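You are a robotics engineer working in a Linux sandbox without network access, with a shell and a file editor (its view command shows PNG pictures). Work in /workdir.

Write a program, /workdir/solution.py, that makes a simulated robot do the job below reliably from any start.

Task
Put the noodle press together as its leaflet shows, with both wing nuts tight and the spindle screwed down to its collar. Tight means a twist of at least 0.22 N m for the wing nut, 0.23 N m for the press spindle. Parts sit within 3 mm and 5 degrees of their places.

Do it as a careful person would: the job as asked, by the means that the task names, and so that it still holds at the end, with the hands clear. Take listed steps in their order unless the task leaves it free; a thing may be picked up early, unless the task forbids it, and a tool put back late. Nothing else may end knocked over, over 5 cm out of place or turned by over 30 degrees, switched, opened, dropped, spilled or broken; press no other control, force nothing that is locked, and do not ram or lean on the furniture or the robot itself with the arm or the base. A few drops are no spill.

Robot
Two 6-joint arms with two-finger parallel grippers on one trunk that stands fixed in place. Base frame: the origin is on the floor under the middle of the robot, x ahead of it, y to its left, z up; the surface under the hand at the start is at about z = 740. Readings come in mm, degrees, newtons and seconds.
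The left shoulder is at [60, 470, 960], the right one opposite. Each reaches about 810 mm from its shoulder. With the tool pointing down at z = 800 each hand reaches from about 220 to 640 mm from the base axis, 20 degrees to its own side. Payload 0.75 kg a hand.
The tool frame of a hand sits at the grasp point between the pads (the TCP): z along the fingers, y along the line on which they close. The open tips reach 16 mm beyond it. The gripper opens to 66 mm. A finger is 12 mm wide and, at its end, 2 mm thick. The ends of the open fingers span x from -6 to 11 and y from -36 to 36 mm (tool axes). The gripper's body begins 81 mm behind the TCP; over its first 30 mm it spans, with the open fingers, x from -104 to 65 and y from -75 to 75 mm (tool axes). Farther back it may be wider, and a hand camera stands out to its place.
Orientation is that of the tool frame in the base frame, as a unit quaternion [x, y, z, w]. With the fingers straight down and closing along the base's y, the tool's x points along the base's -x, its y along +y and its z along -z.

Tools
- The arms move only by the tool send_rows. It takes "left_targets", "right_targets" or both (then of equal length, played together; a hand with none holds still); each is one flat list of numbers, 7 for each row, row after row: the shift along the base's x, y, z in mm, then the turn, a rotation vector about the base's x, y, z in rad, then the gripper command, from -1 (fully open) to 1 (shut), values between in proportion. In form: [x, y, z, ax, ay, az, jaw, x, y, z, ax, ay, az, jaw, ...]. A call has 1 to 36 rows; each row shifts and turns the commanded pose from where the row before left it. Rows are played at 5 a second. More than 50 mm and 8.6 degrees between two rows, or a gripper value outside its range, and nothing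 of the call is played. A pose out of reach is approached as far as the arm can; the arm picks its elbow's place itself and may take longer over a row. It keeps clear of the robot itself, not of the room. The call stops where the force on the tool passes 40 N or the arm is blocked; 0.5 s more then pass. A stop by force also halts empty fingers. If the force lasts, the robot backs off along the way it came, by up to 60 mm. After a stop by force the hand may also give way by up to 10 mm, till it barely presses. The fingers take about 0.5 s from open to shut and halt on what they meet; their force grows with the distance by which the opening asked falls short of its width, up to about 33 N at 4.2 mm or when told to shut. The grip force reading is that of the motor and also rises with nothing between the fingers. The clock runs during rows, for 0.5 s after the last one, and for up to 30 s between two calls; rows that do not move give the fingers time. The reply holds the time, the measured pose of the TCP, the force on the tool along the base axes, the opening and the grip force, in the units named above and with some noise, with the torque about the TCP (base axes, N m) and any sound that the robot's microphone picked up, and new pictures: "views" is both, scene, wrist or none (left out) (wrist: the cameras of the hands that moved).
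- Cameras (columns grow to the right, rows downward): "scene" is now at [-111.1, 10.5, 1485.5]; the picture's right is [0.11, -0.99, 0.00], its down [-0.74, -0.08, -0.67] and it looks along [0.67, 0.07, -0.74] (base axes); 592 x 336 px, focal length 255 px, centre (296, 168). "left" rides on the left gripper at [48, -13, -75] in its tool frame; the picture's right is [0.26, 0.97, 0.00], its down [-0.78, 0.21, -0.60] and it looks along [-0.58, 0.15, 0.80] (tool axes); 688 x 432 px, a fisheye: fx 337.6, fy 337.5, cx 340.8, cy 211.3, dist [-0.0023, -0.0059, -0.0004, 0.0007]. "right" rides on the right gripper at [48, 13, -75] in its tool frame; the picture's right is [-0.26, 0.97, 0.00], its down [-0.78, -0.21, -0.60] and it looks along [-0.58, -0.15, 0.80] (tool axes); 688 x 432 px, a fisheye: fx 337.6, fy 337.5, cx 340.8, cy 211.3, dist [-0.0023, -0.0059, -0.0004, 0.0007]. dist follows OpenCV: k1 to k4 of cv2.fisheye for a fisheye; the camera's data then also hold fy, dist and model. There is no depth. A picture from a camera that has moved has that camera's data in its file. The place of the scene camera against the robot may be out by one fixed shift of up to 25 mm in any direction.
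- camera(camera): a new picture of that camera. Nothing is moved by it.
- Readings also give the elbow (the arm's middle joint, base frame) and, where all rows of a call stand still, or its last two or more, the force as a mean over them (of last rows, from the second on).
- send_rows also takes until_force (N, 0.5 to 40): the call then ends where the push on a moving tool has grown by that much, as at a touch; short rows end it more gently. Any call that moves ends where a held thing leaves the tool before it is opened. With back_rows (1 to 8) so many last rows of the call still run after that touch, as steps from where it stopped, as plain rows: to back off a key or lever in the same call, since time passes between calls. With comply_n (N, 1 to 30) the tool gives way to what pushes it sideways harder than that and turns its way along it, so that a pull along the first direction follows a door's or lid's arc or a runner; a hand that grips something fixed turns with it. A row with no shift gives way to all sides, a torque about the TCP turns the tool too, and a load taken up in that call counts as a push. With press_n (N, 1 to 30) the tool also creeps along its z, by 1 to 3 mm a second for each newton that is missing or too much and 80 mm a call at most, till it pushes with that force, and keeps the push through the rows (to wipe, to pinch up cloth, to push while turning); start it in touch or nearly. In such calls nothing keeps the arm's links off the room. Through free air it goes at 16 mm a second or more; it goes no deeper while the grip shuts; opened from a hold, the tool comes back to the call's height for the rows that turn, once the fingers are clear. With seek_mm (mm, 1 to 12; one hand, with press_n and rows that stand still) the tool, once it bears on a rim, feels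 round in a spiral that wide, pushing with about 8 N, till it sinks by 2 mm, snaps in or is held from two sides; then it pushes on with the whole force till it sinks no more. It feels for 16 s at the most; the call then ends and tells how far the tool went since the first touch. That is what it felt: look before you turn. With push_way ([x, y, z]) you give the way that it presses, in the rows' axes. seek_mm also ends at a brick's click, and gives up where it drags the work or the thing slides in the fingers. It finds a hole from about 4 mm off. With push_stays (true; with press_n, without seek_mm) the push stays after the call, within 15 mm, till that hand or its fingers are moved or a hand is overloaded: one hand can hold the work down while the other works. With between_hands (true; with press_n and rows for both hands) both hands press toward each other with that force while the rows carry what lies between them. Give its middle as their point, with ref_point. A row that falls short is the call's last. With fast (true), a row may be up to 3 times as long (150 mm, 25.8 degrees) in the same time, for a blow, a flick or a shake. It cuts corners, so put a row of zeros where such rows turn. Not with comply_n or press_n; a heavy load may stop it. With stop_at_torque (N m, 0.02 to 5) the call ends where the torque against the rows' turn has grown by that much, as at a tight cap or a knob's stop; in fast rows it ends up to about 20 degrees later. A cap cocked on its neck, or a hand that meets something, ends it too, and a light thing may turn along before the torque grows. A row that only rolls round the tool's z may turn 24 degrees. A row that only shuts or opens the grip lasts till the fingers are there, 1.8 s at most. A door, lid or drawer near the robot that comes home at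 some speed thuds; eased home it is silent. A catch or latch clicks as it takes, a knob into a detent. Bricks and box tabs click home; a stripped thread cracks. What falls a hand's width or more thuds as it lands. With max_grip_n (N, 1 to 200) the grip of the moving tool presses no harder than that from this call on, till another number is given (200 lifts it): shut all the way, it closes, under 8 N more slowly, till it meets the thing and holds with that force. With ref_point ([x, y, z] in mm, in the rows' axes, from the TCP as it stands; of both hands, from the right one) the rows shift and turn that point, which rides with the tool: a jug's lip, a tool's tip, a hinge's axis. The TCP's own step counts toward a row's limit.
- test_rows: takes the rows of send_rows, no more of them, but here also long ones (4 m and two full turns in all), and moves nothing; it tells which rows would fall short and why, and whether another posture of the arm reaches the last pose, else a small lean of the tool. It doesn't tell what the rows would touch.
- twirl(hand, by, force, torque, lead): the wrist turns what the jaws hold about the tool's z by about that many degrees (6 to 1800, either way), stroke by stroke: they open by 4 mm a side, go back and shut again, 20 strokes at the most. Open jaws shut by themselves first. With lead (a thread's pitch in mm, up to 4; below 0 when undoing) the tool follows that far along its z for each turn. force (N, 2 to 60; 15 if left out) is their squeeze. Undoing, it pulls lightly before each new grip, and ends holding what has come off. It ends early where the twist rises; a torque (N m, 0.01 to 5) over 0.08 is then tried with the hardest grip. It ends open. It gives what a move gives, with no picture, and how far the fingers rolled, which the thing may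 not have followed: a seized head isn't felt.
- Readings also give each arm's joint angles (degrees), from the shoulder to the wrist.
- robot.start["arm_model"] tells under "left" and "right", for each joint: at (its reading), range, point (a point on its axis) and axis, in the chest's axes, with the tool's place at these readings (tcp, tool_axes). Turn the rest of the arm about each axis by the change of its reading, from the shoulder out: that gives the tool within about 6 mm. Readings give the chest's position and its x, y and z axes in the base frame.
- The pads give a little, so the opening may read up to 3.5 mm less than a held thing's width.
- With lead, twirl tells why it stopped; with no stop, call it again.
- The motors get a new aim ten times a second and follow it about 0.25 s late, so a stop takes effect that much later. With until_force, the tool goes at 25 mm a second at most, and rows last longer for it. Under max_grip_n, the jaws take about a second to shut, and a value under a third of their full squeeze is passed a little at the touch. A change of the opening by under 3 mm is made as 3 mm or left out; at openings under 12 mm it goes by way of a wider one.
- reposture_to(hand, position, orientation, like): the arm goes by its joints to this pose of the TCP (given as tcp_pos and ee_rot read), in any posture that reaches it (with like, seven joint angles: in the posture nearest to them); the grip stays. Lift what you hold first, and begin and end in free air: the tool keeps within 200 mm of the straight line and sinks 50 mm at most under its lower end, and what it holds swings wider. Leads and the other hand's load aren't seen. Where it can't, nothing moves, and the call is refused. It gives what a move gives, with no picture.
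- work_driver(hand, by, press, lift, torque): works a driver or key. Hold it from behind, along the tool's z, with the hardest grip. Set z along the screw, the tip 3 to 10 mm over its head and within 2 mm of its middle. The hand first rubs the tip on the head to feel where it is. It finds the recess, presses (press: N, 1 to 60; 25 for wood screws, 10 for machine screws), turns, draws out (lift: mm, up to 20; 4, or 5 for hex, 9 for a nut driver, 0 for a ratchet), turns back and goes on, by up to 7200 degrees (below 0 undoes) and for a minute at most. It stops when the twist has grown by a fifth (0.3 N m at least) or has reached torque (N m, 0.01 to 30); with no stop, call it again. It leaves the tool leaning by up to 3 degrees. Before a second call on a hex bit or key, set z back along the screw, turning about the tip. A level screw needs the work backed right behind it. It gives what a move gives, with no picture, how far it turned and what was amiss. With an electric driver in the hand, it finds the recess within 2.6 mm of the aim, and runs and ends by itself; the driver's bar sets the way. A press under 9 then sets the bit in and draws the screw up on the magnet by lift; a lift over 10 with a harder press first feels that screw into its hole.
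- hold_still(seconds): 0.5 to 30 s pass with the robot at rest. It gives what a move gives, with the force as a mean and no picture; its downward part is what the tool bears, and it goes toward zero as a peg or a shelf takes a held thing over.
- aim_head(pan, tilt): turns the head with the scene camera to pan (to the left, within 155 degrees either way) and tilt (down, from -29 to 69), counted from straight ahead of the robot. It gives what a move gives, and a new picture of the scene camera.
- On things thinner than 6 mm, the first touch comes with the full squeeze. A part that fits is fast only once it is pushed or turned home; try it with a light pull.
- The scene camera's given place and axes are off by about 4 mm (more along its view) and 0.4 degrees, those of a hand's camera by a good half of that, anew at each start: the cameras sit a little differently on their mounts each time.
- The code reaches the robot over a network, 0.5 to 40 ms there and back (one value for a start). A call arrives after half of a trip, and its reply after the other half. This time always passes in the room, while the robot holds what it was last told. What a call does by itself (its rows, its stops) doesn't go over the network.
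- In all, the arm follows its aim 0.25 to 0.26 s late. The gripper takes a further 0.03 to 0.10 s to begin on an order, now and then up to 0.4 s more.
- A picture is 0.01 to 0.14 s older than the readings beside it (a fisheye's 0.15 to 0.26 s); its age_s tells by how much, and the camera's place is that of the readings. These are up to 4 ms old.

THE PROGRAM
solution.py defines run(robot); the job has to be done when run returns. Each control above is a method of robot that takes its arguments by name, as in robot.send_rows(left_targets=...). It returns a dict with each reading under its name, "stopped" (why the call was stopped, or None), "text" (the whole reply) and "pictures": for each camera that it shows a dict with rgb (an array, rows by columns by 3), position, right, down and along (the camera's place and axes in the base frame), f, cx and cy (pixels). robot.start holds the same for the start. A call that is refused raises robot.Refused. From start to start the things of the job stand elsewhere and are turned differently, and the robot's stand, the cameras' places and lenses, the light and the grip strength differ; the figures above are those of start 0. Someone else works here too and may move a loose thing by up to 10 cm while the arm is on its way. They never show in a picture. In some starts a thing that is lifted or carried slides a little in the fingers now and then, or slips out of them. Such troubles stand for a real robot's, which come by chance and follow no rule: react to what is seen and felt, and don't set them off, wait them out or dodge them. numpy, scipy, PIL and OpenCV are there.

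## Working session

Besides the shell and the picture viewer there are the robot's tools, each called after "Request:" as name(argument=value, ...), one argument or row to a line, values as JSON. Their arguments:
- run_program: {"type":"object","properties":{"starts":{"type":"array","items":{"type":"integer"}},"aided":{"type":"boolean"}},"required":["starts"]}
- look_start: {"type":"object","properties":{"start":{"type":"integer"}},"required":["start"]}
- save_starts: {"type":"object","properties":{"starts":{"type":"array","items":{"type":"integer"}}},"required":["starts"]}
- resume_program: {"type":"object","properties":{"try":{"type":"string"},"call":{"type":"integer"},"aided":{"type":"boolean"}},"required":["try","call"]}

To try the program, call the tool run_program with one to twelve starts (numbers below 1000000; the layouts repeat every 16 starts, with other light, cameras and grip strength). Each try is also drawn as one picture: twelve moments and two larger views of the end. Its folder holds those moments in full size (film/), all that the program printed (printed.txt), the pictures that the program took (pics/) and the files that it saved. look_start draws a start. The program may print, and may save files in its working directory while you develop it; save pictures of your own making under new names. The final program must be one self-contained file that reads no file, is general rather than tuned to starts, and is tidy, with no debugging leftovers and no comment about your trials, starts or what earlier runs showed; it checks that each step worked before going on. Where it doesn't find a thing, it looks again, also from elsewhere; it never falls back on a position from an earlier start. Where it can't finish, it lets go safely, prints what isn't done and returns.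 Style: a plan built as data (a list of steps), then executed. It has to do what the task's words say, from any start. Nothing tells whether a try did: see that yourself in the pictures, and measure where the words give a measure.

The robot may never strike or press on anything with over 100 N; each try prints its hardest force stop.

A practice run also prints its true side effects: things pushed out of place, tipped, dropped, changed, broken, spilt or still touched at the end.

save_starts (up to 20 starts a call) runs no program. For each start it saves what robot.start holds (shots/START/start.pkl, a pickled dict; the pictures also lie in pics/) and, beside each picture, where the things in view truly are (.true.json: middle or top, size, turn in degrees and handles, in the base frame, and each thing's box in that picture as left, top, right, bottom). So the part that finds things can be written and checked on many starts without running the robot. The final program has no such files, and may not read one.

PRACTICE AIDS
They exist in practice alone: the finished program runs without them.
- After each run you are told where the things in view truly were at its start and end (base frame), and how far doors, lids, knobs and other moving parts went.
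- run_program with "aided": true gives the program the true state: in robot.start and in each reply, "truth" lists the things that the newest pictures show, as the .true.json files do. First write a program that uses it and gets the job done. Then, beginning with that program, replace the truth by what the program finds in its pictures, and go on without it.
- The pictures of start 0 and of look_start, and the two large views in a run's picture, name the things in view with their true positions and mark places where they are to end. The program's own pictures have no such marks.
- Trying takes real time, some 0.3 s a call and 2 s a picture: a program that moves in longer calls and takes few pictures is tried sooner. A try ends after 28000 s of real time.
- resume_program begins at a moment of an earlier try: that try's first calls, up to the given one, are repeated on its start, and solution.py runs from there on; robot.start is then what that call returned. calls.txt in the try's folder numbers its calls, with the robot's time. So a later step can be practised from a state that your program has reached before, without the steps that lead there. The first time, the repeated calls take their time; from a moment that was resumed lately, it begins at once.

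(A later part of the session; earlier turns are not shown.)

```bash
cd /workdir && cat src/i_grasps.py src/k_move.py
```

```text
# -------------------------------------------------------------------- grasps
PAD = np.array([3.5, 0, 8.0])  # the middle of a finger's end, in the tool frame
GRASP = np.dtype([("tool", float, (4, 4)), ("cost", float), ("width", float), ("opening", float), ("fits", bool)])
STOP_OVER = 2.5  # the cost of setting a part down on the way


def spins(count):
    return np.array([pose(R=rot(Z, 360 * k / count)) for k in range(count)])


def pinches(points, width, opening, leans, closing=X, approach=-Z, fits=True):
    """Grasps in a part's frame: the pads at one of the (x, y, z, cost) points, the tool leaning about the closing line."""
    leans = sorted({sign * lean for lean in leans for sign in (1, -1)})
    upright = np.c_[np.cross(closing, approach), closing, approach]
    return np.array([(pose(point[:3], rot(closing, lean) @ upright) @ pose(-PAD), point[3] + 0.3 * (lean / 60) ** 2, width, opening, fits)
                     for point in points for lean in leans], GRASP)


def lying(radius, middle):
    return pose(radius * Z, rot(X, 90)) @ pose(-middle * Z)


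class Handling:
    """How a kind of part is held and fitted.

    turns: how often it is alike in a full turn; length: given if its two ends are alike; rests: how it can lie, besides upright;
    sink: how much lower than the grasp the fingertips feel for what it lies on; entry: how far over its seat it begins to go in;
    falls: the least and the most that it may be let go over its seat; span: how far its holes are from its middle;
    elevations: from how high it is best seen going in, and once it is in; slack: its play in its seat.
    """

    def __init__(self, kind, grasps, turns, entry, elevations, slack, falls=(0, 0), span=0, length=0, rests=(), sink=0):
        grasps = np.concatenate(grasps)
        self.grasps = grasps[PALM_CLOUD.clearance(grasps["tool"], [(KIT[kind], np.eye(4))]) > 4]
        self.turns, self.entry, self.elevations, self.falls, self.span, self.sink = turns, entry, elevations, falls, span, sink
        self.play = spread_of((slack, slack, 0.5), (0.3, 0.3, 0.3))
        self.likes = spins(turns)
        if length:
            self.likes = np.vstack([self.likes, self.likes @ about(length / 2 * Z, rot(X, 180))])
        self.rests = [np.eye(4), *rests]


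def nut_grasps():
    """By the wings' tips, askew if it lies on one of them. Only to move it: by the hub's faces, or from the hub to a wing."""
    return ([pinches([(0, y, 16, 0.1 * abs(y) + abs(skew) / 40) for y in (-6, -2, 2, 6)], 39, 52, range(0, 151, 5 + abs(skew) // 5),
                     rot(Z, skew) @ X) for skew in (-20, -10, 0, 10, 20)]
            + [pinches([(0, 4, 6, 1.2)], 12, 42, range(0, 56, 5), closing, -Y, False) for closing in (Z, -Z)]
            + [pinches([(-5.5 * side, 3, 10.9, 1.6 + abs(angle - 37) / 20)], 36.3, 54, range(0, 61, 5),
                       flip * rot(Y, side * angle) @ X, -Y, False) for side in (1, -1) for flip in (1, -1) for angle in (27, 37, 47)])


HANDLING = {kind: Handling(kind, **how) for kind, how in {
    "cradle": dict(grasps=[pinches([(x, 0, z, 0.1 * (z - 10)) for x in (-27.6, 27.6) for z in (10.5, 12.5)], 6.7, 26, range(0, 51, 5))],
                   turns=2, entry=135, elevations=(10, 30), slack=0.3, falls=(0, 100), span=ROD),
    "die": dict(grasps=[pinches([(0, 0, 19, 0)], 58, 66, range(0, 71, 5)),
                        pinches([(x, 0, 21, 0.8) for x in (-27, 27)], 4, 20, range(0, 56, 5), fits=False)],
                turns=24, entry=8, elevations=(22, 30), slack=0.4),
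    "barrel": dict(grasps=[pinches([(0, 0, 63, 0), (0, 0, 50, 0.1)], 48.8, 66, range(0, 91, 10))],
                   turns=24, entry=15.5, elevations=(20, 30), slack=1.0, length=75, rests=[lying(24.4, 37.5)]),
    "piston": dict(grasps=[pinches([(0, 0, 52, 0)], 41, 58, range(0, 91, 10)),
                           pinches([(0, 0, z, 0.3) for z in (8, 29)], 41, 58, range(60, 181, 10), fits=False)],
                   turns=24, entry=75, elevations=(18, 58), slack=0.6, falls=(36, 42), rests=[lying(20.5, 29)]),
    "sleeve": dict(grasps=[pinches([(0, 0, 76, 0), (0, 0, 60, 0.2)], 21.4, 38, range(0, 91, 10))],
                   turns=24, entry=121, elevations=(10, 30), slack=0.6, falls=(0, 30), length=90, rests=[lying(10.7, 45)]),
    "bar": dict(grasps=[pinches([(0, y, 12, (y / 50) ** 2) for y in range(-45, 46, 15)], 32, 50, range(0, 56, 5))],
                turns=2, entry=31, elevations=(10, 25), slack=0.3, span=ROD),
    "nut": dict(grasps=nut_grasps(), turns=2, entry=8, elevations=(12, 20), slack=0.3, falls=(0, 2), rests=[lying(9, 11)], sink=7),
    "spindle": dict(grasps=[pinches([(0, y, 73, abs(y) / 50) for y in (-15, 0, 15)], 16, 34, range(0, 56, 5))],
                    turns=2, entry=32, elevations=(25, 20), slack=0.3, falls=(0, 10)),
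}.items()}


def handling(name):
    return HANDLING[kind_of(name)]


def ease(rig, hand, parts, grasps, rises, bodies, slack=np.inf):
    """What it costs to hold parts at these poses by these grasps, at each of some rises and those before it.

    The result is rises x parts x grasps. The fingers are open by the slack, or as for taking the part.
    """
    tools = (parts[:, None] @ grasps["tool"]).reshape(-1, 4, 4)
    opening = np.tile(np.minimum(grasps["opening"], grasps["width"] + slack), len(parts))
    cost, room = np.where(tools[:, 2, 2] < -0.1, 0.0, np.inf), np.full((2, len(tools)), ROOMY)
    first, costs = None, []
    for rise in rises:
        q = rig.belief.joints(hand, pose(rise * Z) @ tools)
        first = q if first is None else first
        cost = np.maximum(cost, strain(q) + np.where(np.abs(q - first).max(1) < 1.2, 0, np.inf))
        ok = np.flatnonzero(np.isfinite(cost) & (room.min(0) > 0))
        if len(ok):
            room[:, ok] = np.minimum(room[:, ok], hand_clearance(*rig.belief.links(hand, q[ok]), opening[ok], bodies))
        costs.append(np.where(room.min(0) > 0, cost + 0.8 * np.exp(-np.maximum(room, 0) / [[2], [6]]).sum(0), np.inf))
    return np.reshape(costs, (len(rises), len(parts), len(grasps)))


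class Carry:
    """A way to move a part: with this hand, taking it as if it stood at start, by this grasp, to end.

    fall is how far over its seat it is let go, or None if end is only a stop-over; retreat is how far the hand then rises.
    """

    def __init__(self, cost, name, hand, start, grasp, end, fall=None):
        self.cost, self.name, self.hand, self.start, self.grasp, self.end, self.fall = cost, name, hand, start, grasp, end, fall
        self.retreat = 30 if fall is None else max(handling(name).entry - fall, 25)


def lift_for(rig, name):
    """How far a part has to be lifted straight up to be free."""
    cloud, bodies = PART_CLOUDS[kind_of(name)], rig.bodies([name])
    rises = np.arange(25, 170, 5.0)
    room = cloud.clearance(np.array([shifted(rig.where(name), rise * Z) for rise in rises]), bodies)
    return rises[np.argmax(room > 10)]


def taking_costs(rig, name, bodies):
    """For each hand, what it costs to take a part, as if it lay in each of its like poses, by each grasp."""
    how, rises = handling(name), np.linspace(max(lift_for(rig, name), 55), 0, 4)
    return {hand: ease(rig, hand, rig.where(name) @ how.likes, how.grasps, rises, bodies)[-1] + how.grasps["cost"] for hand in HANDS}


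def putting_costs(rig, hand, name, grasps, bodies):
    """The heights at which a part may be let go, the ways round in which it fits, and the costs: falls x ends x grasps."""
    how = handling(name)
    ends = seat_of(rig, name) @ spins(2 if how.span else 24)
    falls = np.unique(np.linspace(*how.falls, 1 + int(np.ceil(np.ptp(how.falls) / 10))))[::-1]
    costs = ease(rig, hand, ends, grasps, np.r_[np.arange(how.entry + 20, falls[0] + 5, -25), falls], bodies, 10)[-len(falls):]
    return falls, ends, costs + (falls - falls[-1])[:, None, None] / 50 + np.where(grasps["fits"], 0, np.inf)


def plan_carry(rig, name, later=None):
    """The best way to bring a part to its seat or, failing that, to a spot from which it can be brought there.

    If its turn only comes later, when these bodies are about, then it is always brought to such a spot.
    """
    how, bodies = handling(name), rig.keep_out + rig.bodies([name])
    grasps, starts, taking = how.grasps, rig.where(name) @ how.likes, taking_costs(rig, name, bodies)
    plans, onward_costs = [], {}
    for hand in HANDS:
        falls, ends, putting = putting_costs(rig, hand, name, grasps, later or bodies)
        onward_costs[hand] = putting.min((0, 1)) + grasps["cost"]
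        cost = taking[hand].min(0) + putting + (np.inf if later else 0)
        f, e, k = np.unravel_index(cost.argmin(), cost.shape)
        plans.append(Carry(cost[f, e, k], name, hand, starts[taking[hand][:, k].argmin()], grasps[k], ends[e], falls[f]))
    takes = {hand: cheapest(taking[hand].min(0)) for hand in HANDS}
    puts = {hand: cheapest(onward_costs[hand], 100) for hand in HANDS}
    for rests in stop_overs(rig, name):
        if min(plan.cost for plan in plans) < STOP_OVER + 1.5 or not any(map(len, takes.values())):
            break

        def there(hand, chosen, around):
            alike = (rests[:, None] @ how.likes).reshape(-1, 4, 4)
            return ease(rig, hand, alike, grasps[chosen], (50, 0), around)[-1].reshape(len(rests), len(how.likes), -1)

        onward = np.min([(there(hand, puts[hand], later or bodies) + onward_costs[hand][puts[hand]]).min((1, 2), initial=np.inf)
                         for hand in HANDS], 0)
        for hand in filter(lambda hand: len(takes[hand]), HANDS):
            cost = there(hand, takes[hand], bodies) + taking[hand].min(0)[takes[hand]] + onward[:, None, None] + STOP_OVER
            r, s, k = np.unravel_index(cost.argmin(), cost.shape)
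            best = takes[hand][k]
            plans.append(Carry(cost[r, s, k], name, hand, starts[taking[hand][:, best].argmin()], grasps[best], rests[r] @ how.likes[s]))
    plan = min(plans, key=lambda plan: plan.cost)
    if not np.isfinite(plan.cost):
        raise Setback("there is no way to take the " + name)
    return plan


def cheapest(costs, most=24):
    order = np.argsort(costs)[:most]
    return order[np.isfinite(costs[order])]


def has_room(rig, name, poses):
    """Whether a part at these poses lies wholly on the board, clear of all else."""
    corners = (inv(rig.where("board")) @ poses)[:, :2] @ np.c_[shape_of(name).corners, np.ones(len(shape_of(name).corners))].T
    on_board = np.all(np.abs(corners).max(2) < KIT["board"].corners.max(0)[:2] - 6, 1)
    return on_board & (PART_CLOUDS[kind_of(name)].clearance(poses, rig.keep_out[1:] + rig.bodies([name, "board"])) > 8)


def stop_overs(rig, name, count=4):
    """Sets of poses in which a part can rest on the board, within easy reach of both hands and with room around it."""
    how = handling(name)
    grid = apply(rig.where("board"), [(x, y, 0) for x in range(-135, 136, 15) for y in range(-340, 341, 20)])
    grid = grid[np.any([has_room(rig, name, np.array([pose(p) @ spin for p in grid])) for spin in spins(4)[:2]], 0)]
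    bodies = rig.keep_out[1:] + rig.bodies([name, "board"])
    room = np.min([shape.distance(apply(inv(T), grid + lift * Z)) for shape, T in bodies for lift in (5, 15)], 0)
    far = np.max([np.linalg.norm(grid - shoulder(hand), axis=1) for hand in HANDS], 0)
    score = np.minimum(room, 70) - 0.3 * np.maximum(far - 580, 0)
    for _ in range(count if len(grid) else 0):
        spot = grid[score.argmax()]
        score = score - 1000 * (np.linalg.norm(grid - spot, axis=1) < 80)
        for rest in how.rests:
            poses = pose(spot) @ spins(1 if how.turns > 2 and rest is how.rests[0] else 24) @ rest
            if has_room(rig, name, poses).any():
                yield poses[has_room(rig, name, poses)]


# ---------------------------------------------------- taking and setting down
def resting_spread(mm, degrees):
    """How far off a part that rests on the bench may be."""
    return spread_of((mm, mm, 0.4), (0.4, 0.4, degrees))


def headroom(name, part, tool):
    """How far a tool has to rise for its fingertips to be over the part."""
    return apply(part, shape_of(name).corners)[:, 2].max() - apply(tool, PAD)[2] + 15


def rise_by(rig, hand, height):
    rig.arms[hand].relax()
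    return rig.glide(hand, shifted(rig.tool(hand), height * Z), 10.0)


def take(rig, plan):
    """Grips a part as planned, and lifts it."""
    name, hand, arm, sink = plan.name, plan.hand, rig.arms[plan.hand], handling(plan.name).sink
    held = inv(rig.where(name)) @ plan.start @ plan.grasp["tool"]

    def target(rise):
        return shifted(rig.where(name) @ held, rise * Z)

    def refind():
        return rig.look(hand, "board", name).found[name]

    above, lift = headroom(name, rig.where(name), target(0)), lift_for(rig, name)
    arm.opening = plan.grasp["opening"]
    go(rig, hand, target(above + 30), [target(0)])
    rig.belief.loosen(name, "pose", resting_spread(3, 4))
    seen = refind()
    rig.glide(hand, target(above + 2))
    if not (refind() or seen):
        raise Lost("the %s is not where it was" % name)
    rig.settle(hand, target(above - 3), 1.5, 4)
    rig.glide(hand, target(1 + sink / 3), 6.0, touching=True)
    if np.linalg.norm(difference(rig.tool(hand), target(1 + sink / 3))[:3] * [1, 1, 0.5]) > 2:
        rig.glide(hand, target(8), 6.0)
        rig.settle(hand, target(1 + sink / 3), 1.0, 2)
    if sink:
        rig.glide(hand, target(-sink), 3.0, touching=True)
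    rig.fingers(hand, 0, pushing=bool(sink))
    if not -5 < arm.width - plan.grasp["width"] < 5 or arm.width < 1:
        rig.fingers(hand, plan.grasp["opening"])
        rise_by(rig, hand, above + 20)
        raise Lost("the fingers missed the " + name)
    grip = inv(rig.tool(hand)) @ rig.where(name) @ held @ inv(plan.grasp["tool"])
    off = untwist(pose(-PAD) @ grip @ plan.grasp["tool"] @ pose(PAD)) * [1, 0, 1, 0, 1, 0]
    arm.held, arm.held_width = name, arm.width
    rig.belief.put(name, hand, pose(PAD) @ twist(off) @ pose(-PAD) @ inv(plan.grasp["tool"]),
                   spread_of((1.5, 0.4, 1.5), (4, 4, 4) if sink else (2, 4, 2)), PAD)
    rise_by(rig, hand, lift + 5)


def check_grip(rig, hand, *names):
    """Looks at the part in a hand, which may have slid in the fingers."""
    name = rig.arms[hand].held
    rig.belief.loosen(name, "pose", spread_of((1, 0.1, 1), (0.5, 2, 0.5)))
    view = rig.look(hand, name, *names)
    if not view.found[name]:
        rig.belief.loosen(name, "pose", spread_of((6, 1, 6), (4, 14, 4)))
        if not rig.see(view, name):
            raise Setback("the %s has slid in the fingers" % name)


def grasp_of(rig, hand):
    """The grasp that a hand really has, as an array of one."""
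    width = rig.arms[hand].width
    return np.array([(inv(rig.grip(hand)), 0, width, min(width + 14, FULL_OPENING), True)], GRASP)


def let_go(rig, plan, carrier, T, spread):
    """Opens the fingers and lifts them off the part, which is then believed to be at T on the carrier."""
    hand, arm = plan.hand, rig.arms[plan.hand]
    above = headroom(plan.name, rig.where(plan.name), rig.tool(hand))
    arm.held = None
    rig.belief.put(plan.name, carrier, T, spread)
    rig.fingers(hand, min(plan.grasp["width"] + 12, plan.grasp["opening"]))
    rise_by(rig, hand, max(above, plan.retreat) + 10)


def set_down(rig, plan, checked=True):
    """Puts the held part down at its stop-over."""
    name, hand = plan.name, plan.hand
    tool = plan.end @ plan.grasp["tool"]
    go(rig, hand, shifted(tool, 40 * Z), [tool], 30.0)
    if checked:
        check_grip(rig, hand, "board")
    level = plan.end @ inv(rig.grip(hand))
    if np.isfinite(strain(rig.belief.joints(hand, level))) and angle_between(level[:3, 2], tool[:3, 2]) < 15:
        tool = level
    tool = shifted(tool, (BOARD_TOP - apply(tool @ rig.grip(hand), shape_of(name).corners)[:, 2].min()) * Z)
    rig.glide(hand, shifted(tool, 10 * Z), 10.0, touching=True)
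    rig.glide(hand, shifted(tool, -3 * Z), 3.0, touching=True)
    let_go(rig, plan, None, plan.end, resting_spread(4, 8))


def put_away(rig, hand):
    """Puts down what a hand holds, wherever that is easiest."""
    name, grasp, plans = rig.arms[hand].held, grasp_of(rig, hand), []
    for rests in stop_overs(rig, name):
        ends = (rests[:, None] @ handling(name).likes).reshape(-1, 4, 4)
        costs = ease(rig, hand, ends + pose(6 * Z) - np.eye(4), grasp, (40, 0), rig.keep_out + rig.bodies([name]))[-1, :, 0]
        plans.append(Carry(costs.min(), name, hand, None, grasp[0], ends[costs.argmin()]))
    plans = [plan for plan in plans if np.isfinite(plan.cost)]
    if not plans:
        raise Setback("there is no place to put the %s down" % name)
    set_down(rig, min(plans, key=lambda plan: plan.cost), checked=False)


# -------------------------------------------------------------------- fitting
LEDGE = 194.0  # where the rods widen, under their threads
SUPPORTS = {"die": "cradle", "barrel": "die", "piston": "barrel", "spindle": "bar"}


def jolted(rig, mm=0.7):
    """The press stands loose, so a push may have shifted it."""
    rig.belief.loosen("base", "pose", spread_of((mm, mm, 0), (0, 0, 0.45 * mm)))


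class Fitting:
    """Brings a held part to its seat, while the other hand looks on."""

    def __init__(self, rig, plan):
        self.rig, self.plan, self.name, self.hand = rig, plan, plan.name, plan.hand
        self.how = handling(plan.name)
        self.support = SUPPORTS.get(kind_of(plan.name), "base")
        self.seen = [self.name] + [self.support] * (self.support != "base")
        self.end = inv(rig.where("base")) @ plan.end
        self.onlooker = other(plan.hand)

    def seat(self, x=None):
        """The seat, centred on what bears the part."""
        base = self.rig.where("base", x)
        off = apply(inv(base) @ self.rig.where(self.support, x), shape_of(self.support).centre) * [1, 1, 0]
        return base @ shifted(self.end, off)

    def target(self, rise):
        return shifted(self.seat(), rise * Z) @ inv(self.rig.grip(self.hand))

    def offset(self, x=None):
        return inv(self.seat(x)) @ self.rig.where(self.name, x)

    def rise(self):
        return self.offset()[2, 3]

    def doubt(self):
        """How unsure it is how the part lies over its seat: in mm, and in which direction."""
        covariance = self.rig.belief.doubt(self.offset)
        sizes, axes = np.linalg.eigh(covariance[:2, :2] + np.diag([covariance[5, 5] * self.how.span ** 2, 0]))
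        return np.sqrt(sizes[1]), self.rig.where(self.name)[:3, :2] @ axes[:, 1]

    def hover(self):
        """Holds the part over its seat. If it has slid far in the fingers, the way in is planned anew."""
        rig, hand, plan = self.rig, self.hand, self.plan
        go(rig, hand, self.target(self.how.entry + 18), [self.target(plan.fall)], 30.0)
        check_grip(rig, hand, *self.seen[1:])
        slid = untwist(rig.grip(hand) @ plan.grasp["tool"])
        if np.linalg.norm(slid[:3]) > 9 or np.degrees(np.linalg.norm(slid[3:])) > 12:
            plan.grasp = grasp_of(rig, hand)[0]
            falls, ends, costs = putting_costs(rig, hand, self.name, plan.grasp[None], rig.keep_out + rig.bodies([self.name]))
            if not np.isfinite(costs.min()):
                raise Setback("the %s can't be fitted as it is held now" % self.name)
            f, e, _ = np.unravel_index(costs.argmin(), costs.shape)
            plan.fall, self.end = falls[f], inv(rig.where("base")) @ ends[e]
            self.hover()

    def survey(self):
        """Has the other hand look at part and seat, each time across the direction that is least sure."""
        rig = self.rig
        way = rig.belief.joints(self.hand, np.array([self.target(rise) for rise in np.linspace(self.plan.fall, self.how.entry + 35, 5)]))
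        avoid = [body for q in way for body in rig.arm_bodies(self.hand, q)]
        for count in range(3):
            size, direction = self.doubt()
            if count and size < 0.5:
                break
            point = self.seat()[:3, 3] + (self.how.entry + 6) * Z
            posture = vantage(rig, self.onlooker, point, self.how.elevations[0], 130 + self.how.span / 2, direction, self.seen, avoid=avoid)
            look_from(rig, self.onlooker, posture, *self.seen)

    def line_up(self):
        for _ in range(3):
            self.rig.settle(self.hand, self.target(self.how.entry + 5), 0.8, 4)
            self.rig.look(self.onlooker, *self.seen)
            off = self.offset()
            if np.hypot(*off[:2, 3]) + abs(rotvec(off)[2]) * self.how.span < 1.1:
                break

    def watch(self):
        """Looks at the part after a push, which may have moved it in the fingers."""
        self.rig.belief.loosen(self.name, "pose", spread_of((0.7, 0.1, 0.7), (0.5, 2, 0.5)))
        jolted(self.rig, 0.4)
        self.rig.look(self.onlooker, *self.seen)

    def enter(self, feeling):
        """Tries to start the part into its seat, straight or by feeling round for it. True if it went in, at both ends."""
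        rig, hand, how = self.rig, self.hand, self.how
        if feeling:
            rig.send(hand, rig.arms[hand].rows([rig.arms[hand].aim] * 2), press_n=2, seek_mm=4, push_way=[0, 0, -1])
        else:
            rig.glide(hand, self.target(how.entry - (7 if how.span else 10)), 3.0, touching=True)
        self.watch()
        return self.rise() + how.span * abs(self.offset()[2, 1]) < how.entry - (2 if how.span else 4)

    def lower(self):
        """Slides the part down to where it is let go: in short steps, so that a catch isn't forced but stirred free."""
        rig, hand, fall, catches = self.rig, self.hand, self.plan.fall, 0
        ledge = LEDGE - self.end[2, 3] if self.support == "base" else -np.inf
        enough = fall + (6 if fall else 2.5)
        while self.rise() > enough and catches < 8:
            near_ledge = -8 < self.rise() - ledge < 10
            rise = max(self.rise() - (6 if near_ledge else 18), fall - 3, ledge - 4 if self.rise() > ledge + 2 else -np.inf)
            if not rig.glide(hand, self.target(rise), 5.0, touching=True):
                break
            if self.rise() > max(rise + (2.5 if near_ledge or rise < 0 else 6), enough):
                catches += 1
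                if self.how.span or catches % 3 == 0:
                    self.watch()
                    rig.glide(hand, self.target(self.rise()), 3.0, touching=True)
                rig.stir(hand, 3, min(1 + catches, 4))

    def run(self):
        rig = self.rig
        for attempt in range(6):
            self.hover()
            self.survey()
            self.line_up()
            if self.enter(feeling=attempt % 3 == 2):
                break
            rig.glide(self.hand, self.target(self.how.entry + 18), 8.0)
        else:
            raise Setback("the %s won't go in" % self.name)
        self.lower()
        jolted(rig)
        let_go(rig, self.plan, "base", inv(rig.where("base")) @ self.seat(), self.how.play)


def seen_in_seat(rig, name):
    """Looks along the way into a part's seat. Gives its pose from the seat; the belief has it there, or not at all."""
    how, shape, views = handling(name), shape_of(name), []
    point = apply(seat_of(rig, name), shape.centre) + (25 if name == "piston" else 0) * Z
    way_in = Shape().drum(25 + how.span, 0, how.entry + shape.corners[:, 2].max(), BLACK), seat_of(rig, name)
    turned = [np.eye(4)] if how.turns > 2 or how.span else spins(12)[:6]
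    spread = spread_of((0.8, 0.8, 7), (2, 2, 0.5 if len(turned) == 1 else 10))
    for view in islice(views_of(rig, name, point, how.elevations[1], 130 + shape.radius, [way_in]), 2):
        views.append(view)
        seat, others = seat_of(rig, name), rig.bodies([name])
        best = max((fit_near(views, shape, shifted(seat @ spin, rise * Z), spread, others)
                    for rise in np.arange(0, how.entry + 10, 20) for spin in turned), key=merit)
        offset = inv(seat) @ best.pose
        if best.share > 0.33 and merit(best) > 5 and is_down(offset):
            level = pose(offset[:3, 3] * [0, 0, len(turned) > 1], rot(Z, yaw_of(offset[:3, 0])))
            rig.belief.put(name, "base", pose(SEATS[name]) @ level, how.play)
            return offset
    if best.share > 0.38 and merit(best) > 10:
        rig.belief.put(name, None, best.pose, spread_of(1, 1))
        return offset
    rig.lose(name)
    return None


def is_down(offset):
    return offset is not None and offset[2, 3] < 4.5 and angle_between(offset[:3, 2], Z) < 6


def carry(rig, plan):
    take(rig, plan)
    if plan.fall is None:
        set_down(rig, plan)
    else:
        Fitting(rig, plan).run()


def fit(rig, name):
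    """Brings a part to its seat, by way of stop-overs if need be, and sees that it sits there."""
    for _ in range(5):
        over_seat = np.linalg.norm((rig.middle(name) - seat_of(rig, name)[:3, 3])[:2]) < 30 and rig.middle(name)[2] > BOARD_TOP + 70
        if over_seat and is_down(seen_in_seat(rig, name)):
            return
        locate(rig, name)
        carry(rig, plan_carry(rig, name))
    raise Setback("the %s doesn't sit" % name)


def fetch_early(rig):
    """Moves those parts to a free spot that the hands couldn't take well once the press has grown."""
    order = list(SEATS)
    for count, name in enumerate(order):
        if count and name not in ON_STAND:
            later = rig.keep_out + rig.bodies(order[:count + 1]) + [(shape_of(part), seat_of(rig, part)) for part in order[:count]]
            if easiest(rig, name, later) > easiest(rig, name, rig.keep_out + rig.bodies([name])) + STOP_OVER + 1:
                locate(rig, name)
                carry(rig, plan_carry(rig, name, later))


def easiest(rig, name, bodies):
    return min(costs.min() for costs in taking_costs(rig, name, bodies).values())
```

```bash
cd /workdir && cat src/h_rig.py src/g_room.py
```

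```text
# -------------------------------------------------------- the robot, as a rig
FULL_OPENING = 66.0
STRAIGHT_DOWN = rot(Y, 180)


class Setback(Exception):
    """Something didn't go as planned; the step may be tried again."""


class Blocked(Setback):
    """There is no free way."""


class Lost(Setback):
    """A part isn't where it was believed to be."""


class Arm:
    """An arm's readings, and what it was last told.

    aim is where the joints would be if nothing held the hand back. They sag under the arm's weight, and friction
    leaves each of them short by its play; side (-1 to 1) is where in the play it stands. bias is what else is amiss.
    """
    PLAY = np.radians([0.29, 0.08, 0.45, 0.18, 0.05, 0.40])
    SWING = np.radians([0.7, 1.0, 0.8, 1.0, 0.8, 0.8])  # a turn that surely frees a joint
    STIFFNESS = np.array([43, 265, 227, 10, 37, 10.4])  # N m for each radian
    WEIGHT = np.array([0, 13.1, 7.3, 0, 0, 0])  # N at the wrist that the motors leave to each joint's stiffness

    def __init__(self, hand, reply):
        self.hand = hand
        self.q = self.aim = read_joints(hand, reply)
        self.side, self.bias = np.zeros(6), np.zeros(6)
        self.opening, self.width = FULL_OPENING, reply[hand + "_gripper_width"]
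        self.held, self.held_width = None, 0.0
        self.lens = View(reply["pictures"][hand])
        self.lens.pose = inv(forward(hand, self.q)) @ self.lens.pose
        self.mounts = [self.lens.pose]  # readings of the camera's pose in the tool frame
        self.asked = self.command()
        if np.linalg.norm(rotvec(self.asked[:3, :3] @ STRAIGHT_DOWN)) < 0.02:  # the rest of the lean is sag, too
            self.asked[:3, :3] = STRAIGHT_DOWN

    def sees(self, points):
        """Which points (in the tool frame) the camera has in view, past the open fingers."""
        flat, eye = points.reshape(-1, 3), self.lens.pose[:3, 3]
        free = np.isinf(self.lens.cast([(*body, 2.0) for body in hand_bodies(np.eye(4), FULL_OPENING)[1:]], unit(flat - eye))[0])
        return (free & self.lens.inside(self.lens.project(flat), 15)).reshape(points.shape[:-1])

    def give(self):
        """How far the joints sag at their aim, and how much play they have there."""
        tools = forward(self.hand, self.aim + 1e-4 * np.eye(7, 6))
        tip, wrist = (10 * (z[:6] - z[6]) for z in (tools[:, 2, 3], tools[:, 2, 3] - TOOL * tools[:, 2, 2]))
        torque = self.WEIGHT * wrist + 0.8 * (tip - wrist) + 0.5 * bool(self.held) * tip
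        return torque / self.STIFFNESS, self.PLAY + np.radians([0, 1.5, 0, 0, 0, 0]) * np.abs(wrist)

    def command(self):
        """The pose to ask for, so that the joints come to rest at their aim."""
        sag, play = self.give()
        return forward(self.hand, self.aim + self.bias + sag + play * self.side)

    def rows(self, path):
        """Rows that take the joints along a path of postures."""
        rows = []
        for q in path:
            moves = np.abs(q - self.aim) * LEVERS > 0.12
            self.side, self.aim = np.where(moves, np.sign(q - self.aim), self.side), np.where(moves, q, self.aim)
            step = difference(self.command(), self.asked)
            only_rolls = np.linalg.norm(step[:3]) < 0.1 and np.linalg.norm(np.cross(step[3:], self.asked[:3, 2])) < 3e-4
            parts = 1 + int(max(np.linalg.norm(step[:3]) / 49.5, np.degrees(np.linalg.norm(step[3:])) / (23.5 if only_rolls else 8.55)))
            step = np.r_[np.round(step[:3] / parts, 1), np.round(step[3:] / parts, 4)]  # no finer than the robot counts
            self.asked = pose(self.asked[:3, 3] + parts * step[:3], Rotation.from_rotvec(parts * step[3:]).as_matrix() @ self.asked[:3, :3])
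            rows += [[*step, 1 - 2 * self.opening / FULL_OPENING]] * parts
        return rows

    def stopped(self):
        """After a stop, rows count from the pose that keeps the tool where it is."""
        self.relax()
        self.asked = forward(self.hand, self.q + 0.76 * self.give()[0])

    def learn(self):
        """Puts what the joints fell short by, in free air, down to bias."""
        self.bias, self.aim = self.bias + self.aim - self.q, self.q

    def relax(self):
        """From the next row on, the arm stays where it is and pushes nowhere."""
        self.aim, self.side = self.q, np.zeros(6)


def eased(length, step):
    """Shares of a way that start and end slowly and are at most one step apart."""
    n = int(np.ceil(length / step)) + 2 * (length > 0.5 * step) + (length == 0)
    speeds = np.minimum(np.minimum(np.arange(1, n + 1), np.arange(n, 0, -1) ** 1.5), 3)
    return np.cumsum(speeds) / speeds.sum()


def between(A, B, shares):
    """Poses on the straight way from A to B."""
    d = difference(B, A)
    return np.array([pose(A[:3, 3] + s * d[:3], Rotation.from_rotvec(s * d[3:]).as_matrix() @ A[:3, :3]) for s in shares])


class Rig:
    """Moves the arms, takes pictures, and keeps what is believed about the robot and the things around it."""

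    def __init__(self, robot):
        self.robot, self.reply = robot, robot.start
        self.arms = {hand: Arm(hand, robot.start) for hand in HANDS}
        self.belief = Belief()
        self.keep_out = []  # (shape, pose) of spaces that the arms stay out of
        self.last_seen = {}  # for each part that is missing, a point near which it should be

    def call(self, name, **arguments):
        self.reply = getattr(self.robot, name)(**arguments)
        for hand, arm in self.arms.items():
            q, arm.width = read_joints(hand, self.reply), self.reply[hand + "_gripper_width"]
            if np.abs(q - arm.q).max() > 1e-3:
                self.belief.moved(hand, np.linalg.norm(q - arm.q))
            arm.q = q
        return self.reply

    # Where things are.
    def tool(self, hand, x=None):
        return self.belief.tool(hand, self.arms[hand].q, x)

    def where(self, name, x=None):
        carrier = self.belief.carrier(name)
        frame = np.eye(4) if carrier is None else self.tool(carrier, x) if carrier in HANDS else self.where(carrier, x)
        return frame @ self.belief.local(name, x)

    def grip(self, hand):
        """The held part's pose in the tool frame."""
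        return self.belief.local(self.arms[hand].held)

    def bodies(self, but=()):
        return [(shape_of(name), self.where(name)) for name in self.belief.anchors if name not in but]

    def middle(self, name):
        return apply(self.where(name), shape_of(name).centre) if name in self.belief.anchors else self.last_seen[name]

    def lose(self, name):
        """Gives up the belief about where a part is."""
        self.last_seen[name] = self.middle(name)
        self.belief.anchors.pop(name, None)
        for arm in self.arms.values():
            if arm.held == name:
                arm.held = None

    def arm_bodies(self, hand, q=None):
        arm = self.arms[hand]
        forearm, tool = self.belief.links(hand, arm.q if q is None else q)
        upper = pose(shoulder(hand), align(Z, forearm[:3, 3] - shoulder(hand)))
        return hand_bodies(tool, arm.width) + [(LINK, forearm), (LINK, upper)]

    def obstacles(self, hand):
        return self.keep_out + self.bodies([self.arms[hand].held]) + self.arm_bodies(other(hand))

    def clearance(self, hand, opening=None, bodies=None):
        """A function that tells the room which an arm, with what it holds, has in each of some postures."""
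        arm, bodies = self.arms[hand], bodies or self.obstacles(hand)

        def room(q):
            forearms, tools = self.belief.links(hand, q)
            least = hand_clearance(forearms, tools, opening or (arm.width if arm.held else max(arm.opening, 1)), bodies).min(0)
            if arm.held:
                least = np.minimum(least, PART_CLOUDS[kind_of(arm.held)].clearance(tools @ self.grip(hand), bodies))
            return least

        return room

    # Moving.
    def send(self, hand, rows, **options):
        """True if the rows were played to their end."""
        arm = self.arms[hand]
        for part in np.array_split(rows, (len(rows) + 35) // 36):
            reply = self.call("send_rows", **{hand + "_targets": part.ravel().tolist()}, **options)
            name, done = arm.held, not (reply["stopped"] or "out of reach" in reply["text"] or "press_n" in options)
            if not done:
                arm.stopped()
            if name and ("left the tool" in (reply["stopped"] or "") or arm.width < 0.4 * arm.held_width):
                arm.stopped()
                self.lose(name)
                raise Lost("the %s has slipped out of the fingers" % name)
            if not done:
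                return False
        return True

    def play(self, hand, path, still=1, touching=False, **options):
        """Sends an arm along a path. True if it wasn't stopped. With touching, a lag is put down to contact."""
        arm = self.arms[hand]
        done = self.send(hand, arm.rows([*path] + [path[-1] if len(path) else arm.aim] * still), **options)
        if done and not touching and len(path):
            arm.learn()
        return done

    def travel(self, hand, goal, speed=40.0):
        """Takes an arm to a posture, round all that is in the way."""
        arm = self.arms[hand]
        ends, room = np.array([arm.aim, goal]), self.clearance(hand)
        room_at_ends = room(ends) - 0.5
        ceiling = max(*forward(hand, ends)[:, 2, 3], 1040) + (60 if arm.held else 300)

        def free(q):
            away = np.linalg.norm((q[:, None] - ends) * LEVERS, axis=2)
            needed = np.minimum((room_at_ends + 0.1 * away).min(1), ROOMY - 1)
            return (room(q) > needed) & (np.isfinite(strain(q)) | (away.min(1) < 60)) & (forward(hand, q)[:, 2, 3] < ceiling)

        way = find_way(arm.aim, goal, free)
        if way is None:
            raise Blocked("no free way for the %s arm" % hand)
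        path = []
        for a, b in zip(way, way[1:]):
            tools = forward(hand, np.linspace(a, b, 11))
            steps = np.array([difference(B, A) for A, B in zip(tools, tools[1:])])
            length = 10 * max(np.linalg.norm(steps[:, :3], axis=1).max(), 380 * np.linalg.norm(steps[:, 3:], axis=1).max())
            path += [a + s * (b - a) for s in eased(length, speed)]
        if not self.play(hand, path):
            raise Setback("the %s arm was stopped on its way" % hand)

    def line(self, hand, goal, speed=15.0):
        """The path that takes the tool straight to a pose."""
        start = self.belief.tool(hand, self.arms[hand].aim)
        d = difference(goal, start)
        length = max(np.linalg.norm(d[:3]), 200 * np.linalg.norm(d[3:]))
        return self.belief.joints(hand, between(start, goal, eased(length, speed)))

    def glide(self, hand, goal, speed=15.0, **options):
        return self.play(hand, self.line(hand, goal, speed), **options)

    def settle(self, hand, goal, within=1.2, tries=5, back=Z):
        """Brings the tool to a pose in free air. Each try comes in the same way, so that friction errs alike."""
        arm, q = self.arms[hand], self.belief.joints(hand, goal)
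        away = self.belief.joints(hand, shifted(goal, 12 * back)) - q
        away = np.where(away < 0, -1, 1) * np.maximum(np.abs(away), arm.SWING)
        for _ in range(tries):
            d = difference(goal, self.tool(hand))
            height = d[:3] @ back
            if np.linalg.norm(d[:3] - height * back) < within and abs(height) < 2 * within and np.linalg.norm(d[3:]) < within / 80:
                return True
            self.play(hand, [(arm.aim + q + away) / 2] + [q + share * away for share in (1, 1, 0.75, 0.5, 0.3, 0.15, 0.05, 0)])
        return False

    def stir(self, hand, down, sideways, rounds=2):
        """Pushes a part that is on its way in down with a light force, and to all sides in turn (N)."""
        arm = self.arms[hand]
        give = jacobian(hand, arm.q)[:3] / 1000 / arm.STIFFNESS
        angles = np.arange(12 * rounds) * np.pi / 6
        forces = [(sideways * np.cos(a), sideways * np.sin(a), -down) for a in angles] + [(0, 0, -down)]
        self.play(hand, arm.q + np.array(forces) @ give, touching=True)

    def anchor(self, hand):
        """In free air: sends the arm to the very pose that the rows are believed to count from. A stop leaves that in doubt."""
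        asked = self.arms[hand].asked
        with suppress(self.robot.Refused):
            self.call("reposture_to", hand=hand, position=asked[:3, 3].tolist(), like=list(self.reply[hand + "_joint angles"]),
                      orientation=Rotation.from_matrix(asked[:3, :3]).as_quat().tolist())

    def fingers(self, hand, opening, pushing=False, force=200):
        """Opens or shuts the fingers. Unless it is to go on pushing, the arm relaxes first."""
        arm = self.arms[hand]
        if not pushing:
            arm.relax()
        rows = arm.rows([arm.aim])
        arm.opening = float(np.clip(opening, 0, FULL_OPENING))
        self.send(hand, rows + arm.rows([arm.aim] * 2), max_grip_n=force)

    # Looking.
    def picture(self, camera, reply=None):
        """A view whose camera(x) gives its camera's pose for a state x of the belief."""
        if reply is None and camera == "scene":
            reply = self.robot.camera(camera=camera)
        elif reply is None:
            self.play(camera, [], views="wrist")
            reply = self.reply
        view, belief = View(reply["pictures"][camera]), self.belief
        view.owner, view.found, view.tried = camera, {}, {}
        if camera == "scene":
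            read = view.pose
            view.camera = lambda x: read @ twist(belief.part(camera, "mount", x))
        else:
            q, mounts = self.arms[camera].q, self.arms[camera].mounts
            mounts.append(inv(forward(camera, q)) @ view.pose)
            mount = mounts[0] @ twist(np.mean([untwist(inv(mounts[0]) @ T) for T in mounts], 0))
            view.camera = lambda x: belief.tool(camera, q, x) @ mount @ twist(belief.part(camera, "mount", x))
        return self.place(view)

    def place(self, view):
        view.pose = view.camera(self.belief.x)
        view.blockers = [(shape, T, 2.5) for hand in HANDS for shape, T in self.arm_bodies(hand)
                         if hand != view.owner or shape in FINGERS.values()]
        return view

    def gauge(self, view):
        """Corrects the place of a hand's camera by the outline of its own, empty fingers."""
        hand = view.owner

        def measure(spread):
            fit = Fit([view], hand_bodies(self.tool(hand), self.arms[hand].width)[1:], self.tool(hand), spread).search()
            return fit if fit.share > 0.5 else None

        view.blockers = []
        fit = self.belief.observe(lambda x: inv(view.camera(x)) @ self.tool(hand, x), measure)
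        self.place(view)
        return fit

    def see(self, view, name):
        """Corrects the belief by what a view shows of a thing. Gives the fit, or None if it didn't show."""
        shape = shape_of(name)

        def frame(x):
            return self.where(name, x) @ pose(shape.centre)

        def measure(spread):
            fit = Fit([view], [(shape, self.where(name))], frame(None), spread, self.bodies([name])).search()
            view.tried[name] = fit
            return fit if fit.support > (25 if name in ("base", "board") else 10) and fit.share > 0.27 and fit.z @ fit.z < 25 else None

        view.found[name] = self.belief.observe(lambda x: inv(view.camera(x)) @ frame(x), measure)
        self.place(view)
        return view.found[name]

    def look(self, camera, *names):
        """Takes a picture, and corrects the belief by the base and by the named things in it."""
        view = self.picture(camera)
        for name in ("base", *names):
            self.see(view, name)
        return view


def other(hand):
    return HANDS[1 - HANDS.index(hand)]


# ---------------------------------------------------------------- collisions
ROOMY = 15.0  # clearances are only told up to this


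class Cloud:
    """Points on a moving thing, each with the margin that it should keep, sorted into small groups."""

    def __init__(self, points, margins):
        groups = [np.c_[points, np.broadcast_to(margins, len(points))]]
        while len(groups[0]) > 24:
            groups = [half for g in groups for half in np.array_split(g[np.argsort(g[:, np.ptp(g[:, :3], axis=0).argmax()])], 2)]
        self.groups = np.array([np.resize(g, (len(groups[0]), 4)) for g in groups])
        self.centres = self.groups[..., :3].mean(1)
        self.radii = (np.linalg.norm(self.groups[..., :3] - self.centres[:, None], axis=2) + self.groups[..., 3]).max(1)
        self.centre = self.centres.mean(0)
        self.radius = (np.linalg.norm(self.centres - self.centre, axis=1) + self.radii).max()

    def clearance(self, poses, bodies):
        """For each of many poses, the least room left between the points and the (shape, pose) bodies."""
        least = np.full(len(poses), ROOMY)
        middles = poses[:, :3, :3] @ self.centre + poses[:, :3, 3]
        for shape, T in bodies:
            near = np.flatnonzero((shape.distance(apply(inv(T), middles)) < self.radius + ROOMY) & (least > -ROOMY))
            if not len(near):
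                continue
            local = inv(T) @ poses[near]
            turn, shift = np.swapaxes(local[:, :3, :3], 1, 2), local[:, None, :3, 3]
            bound = shape.distance((self.centres @ turn + shift).reshape(-1, 3)).reshape(len(near), -1) - self.radii
            m, k = np.nonzero(bound < least[near, None])
            if len(m):
                points = self.groups[k, :, :3] @ turn[m] + shift[m]
                gaps = shape.distance(points.reshape(-1, 3)).reshape(len(m), -1) - self.groups[k, :, 3]
                np.minimum.at(least, near[m], gaps.min(1))
        return least


def finger_cloud(shape):
    fine, coarse = shape.surface(3.0), shape.surface(6.0)
    points = np.vstack([fine[fine[:, 2] > -12], coarse[coarse[:, 2] <= -12]])
    return Cloud(points, 1.0 + 0.05 * (16 - points[:, 2]))


FINGER_CLOUDS = {side: finger_cloud(shape) for side, shape in FINGERS.items()}
PALM_CLOUD = Cloud(PALM.surface(6.0), 2.0)
FOREARM_CLOUD = Cloud(np.linspace(0, FOREARM, 16)[:, None] * Z, 45.0)
PART_CLOUDS = {kind: Cloud(shape.surface(7.0), 2.0) for kind, shape in KIT.items() if kind not in ("board", "base", "stand")}


def hand_bodies(tool, opening):
    return [(PALM, tool)] + [(FINGERS[side], tool @ pose(side * opening / 2 * Y)) for side in (1, -1)]


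def hand_clearance(forearms, tools, opening, bodies):
    """The room that the fingers have, and the room that the rest of the arm has."""
    apart = np.zeros_like(tools)
    apart[:, :3, 3] = tools[:, :3, 1] * np.reshape(opening, (-1, 1)) / 2
    gaps = [FINGER_CLOUDS[side].clearance(tools + side * apart, bodies) for side in (1, -1)]
    return np.array([np.minimum(*gaps), np.minimum(PALM_CLOUD.clearance(tools, bodies), FOREARM_CLOUD.clearance(forearms, bodies))])


def strain(q):
    """How awkward postures are: 0 at ease, infinite where they mustn't be used."""
    degrees = np.degrees(q)
    block_inward = np.maximum(np.cos(q[..., 5]) * -1, 0)
    room = np.stack([(degrees[..., 2] - 29) / 20, (degrees[..., 4] - 14) / 20, (120 - 22 * block_inward - degrees[..., 4]) / 12,
                     (np.degrees(np.minimum(q - JOINT_LOW, JOINT_HIGH - q)) / [20, 6, 20, 20, 20, 20]).min(-1) - 0.15], -1)
    return np.where(room.min(-1) < 0, np.inf, np.sum(np.maximum(1 - room, 0) ** 2, -1))


LEVERS = np.array([500, 500, 400, 150, 200, 80.0])  # about how many mm a joint moves the hand for each radian


def stretch(a, b, step=10.0):
    """Postures on the straight way from a to b in joint space."""
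    return np.linspace(a, b, 2 + int(np.linalg.norm((b - a) * LEVERS) / step))


def find_way(start, goal, free):
    """Postures to pass on the way from start to goal, or None. free(postures) tells which are allowed."""
    if free(stretch(start, goal)).all():
        return [start, goal]
    random = np.random.default_rng(0)
    trees = [[(start, None)], [(goal, None)]]

    def grow(tree, target):
        k = np.argmin(np.linalg.norm((np.array([node[0] for node in tree]) - target) * LEVERS, axis=1))
        way = stretch(tree[k][0], target)
        ok = free(way)
        last = len(way) - 1 if ok.all() else np.argmin(ok) - 2
        if last > 0:
            tree.append((way[last], k))
        return tree[-1][0] if last > 0 else None, ok.all()

    def branch(tree):
        way, k = [], len(tree) - 1
        while k is not None:
            way.append(tree[k][0])
            k = tree[k][1]
        return way

    for turn in range(400):
        raised = np.radians([0, -12, 0, 0, 0, 0])
        target = start + random.random() * (goal - start) + raised + random.normal(size=6) * (60 + turn) / LEVERS
        reached, _ = grow(trees[turn % 2], target)
        if reached is not None and grow(trees[1 - turn % 2], reached)[1]:
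            way = branch(trees[0])[::-1] + branch(trees[1])[1:]
            short = [way[0]]
            while len(way) > 1:
                k = next(k for k in range(len(way) - 1, 0, -1) if k == 1 or free(stretch(way[0], way[k])).all())
                way = way[k:]
                short.append(way[0])
            return short
    return None
```

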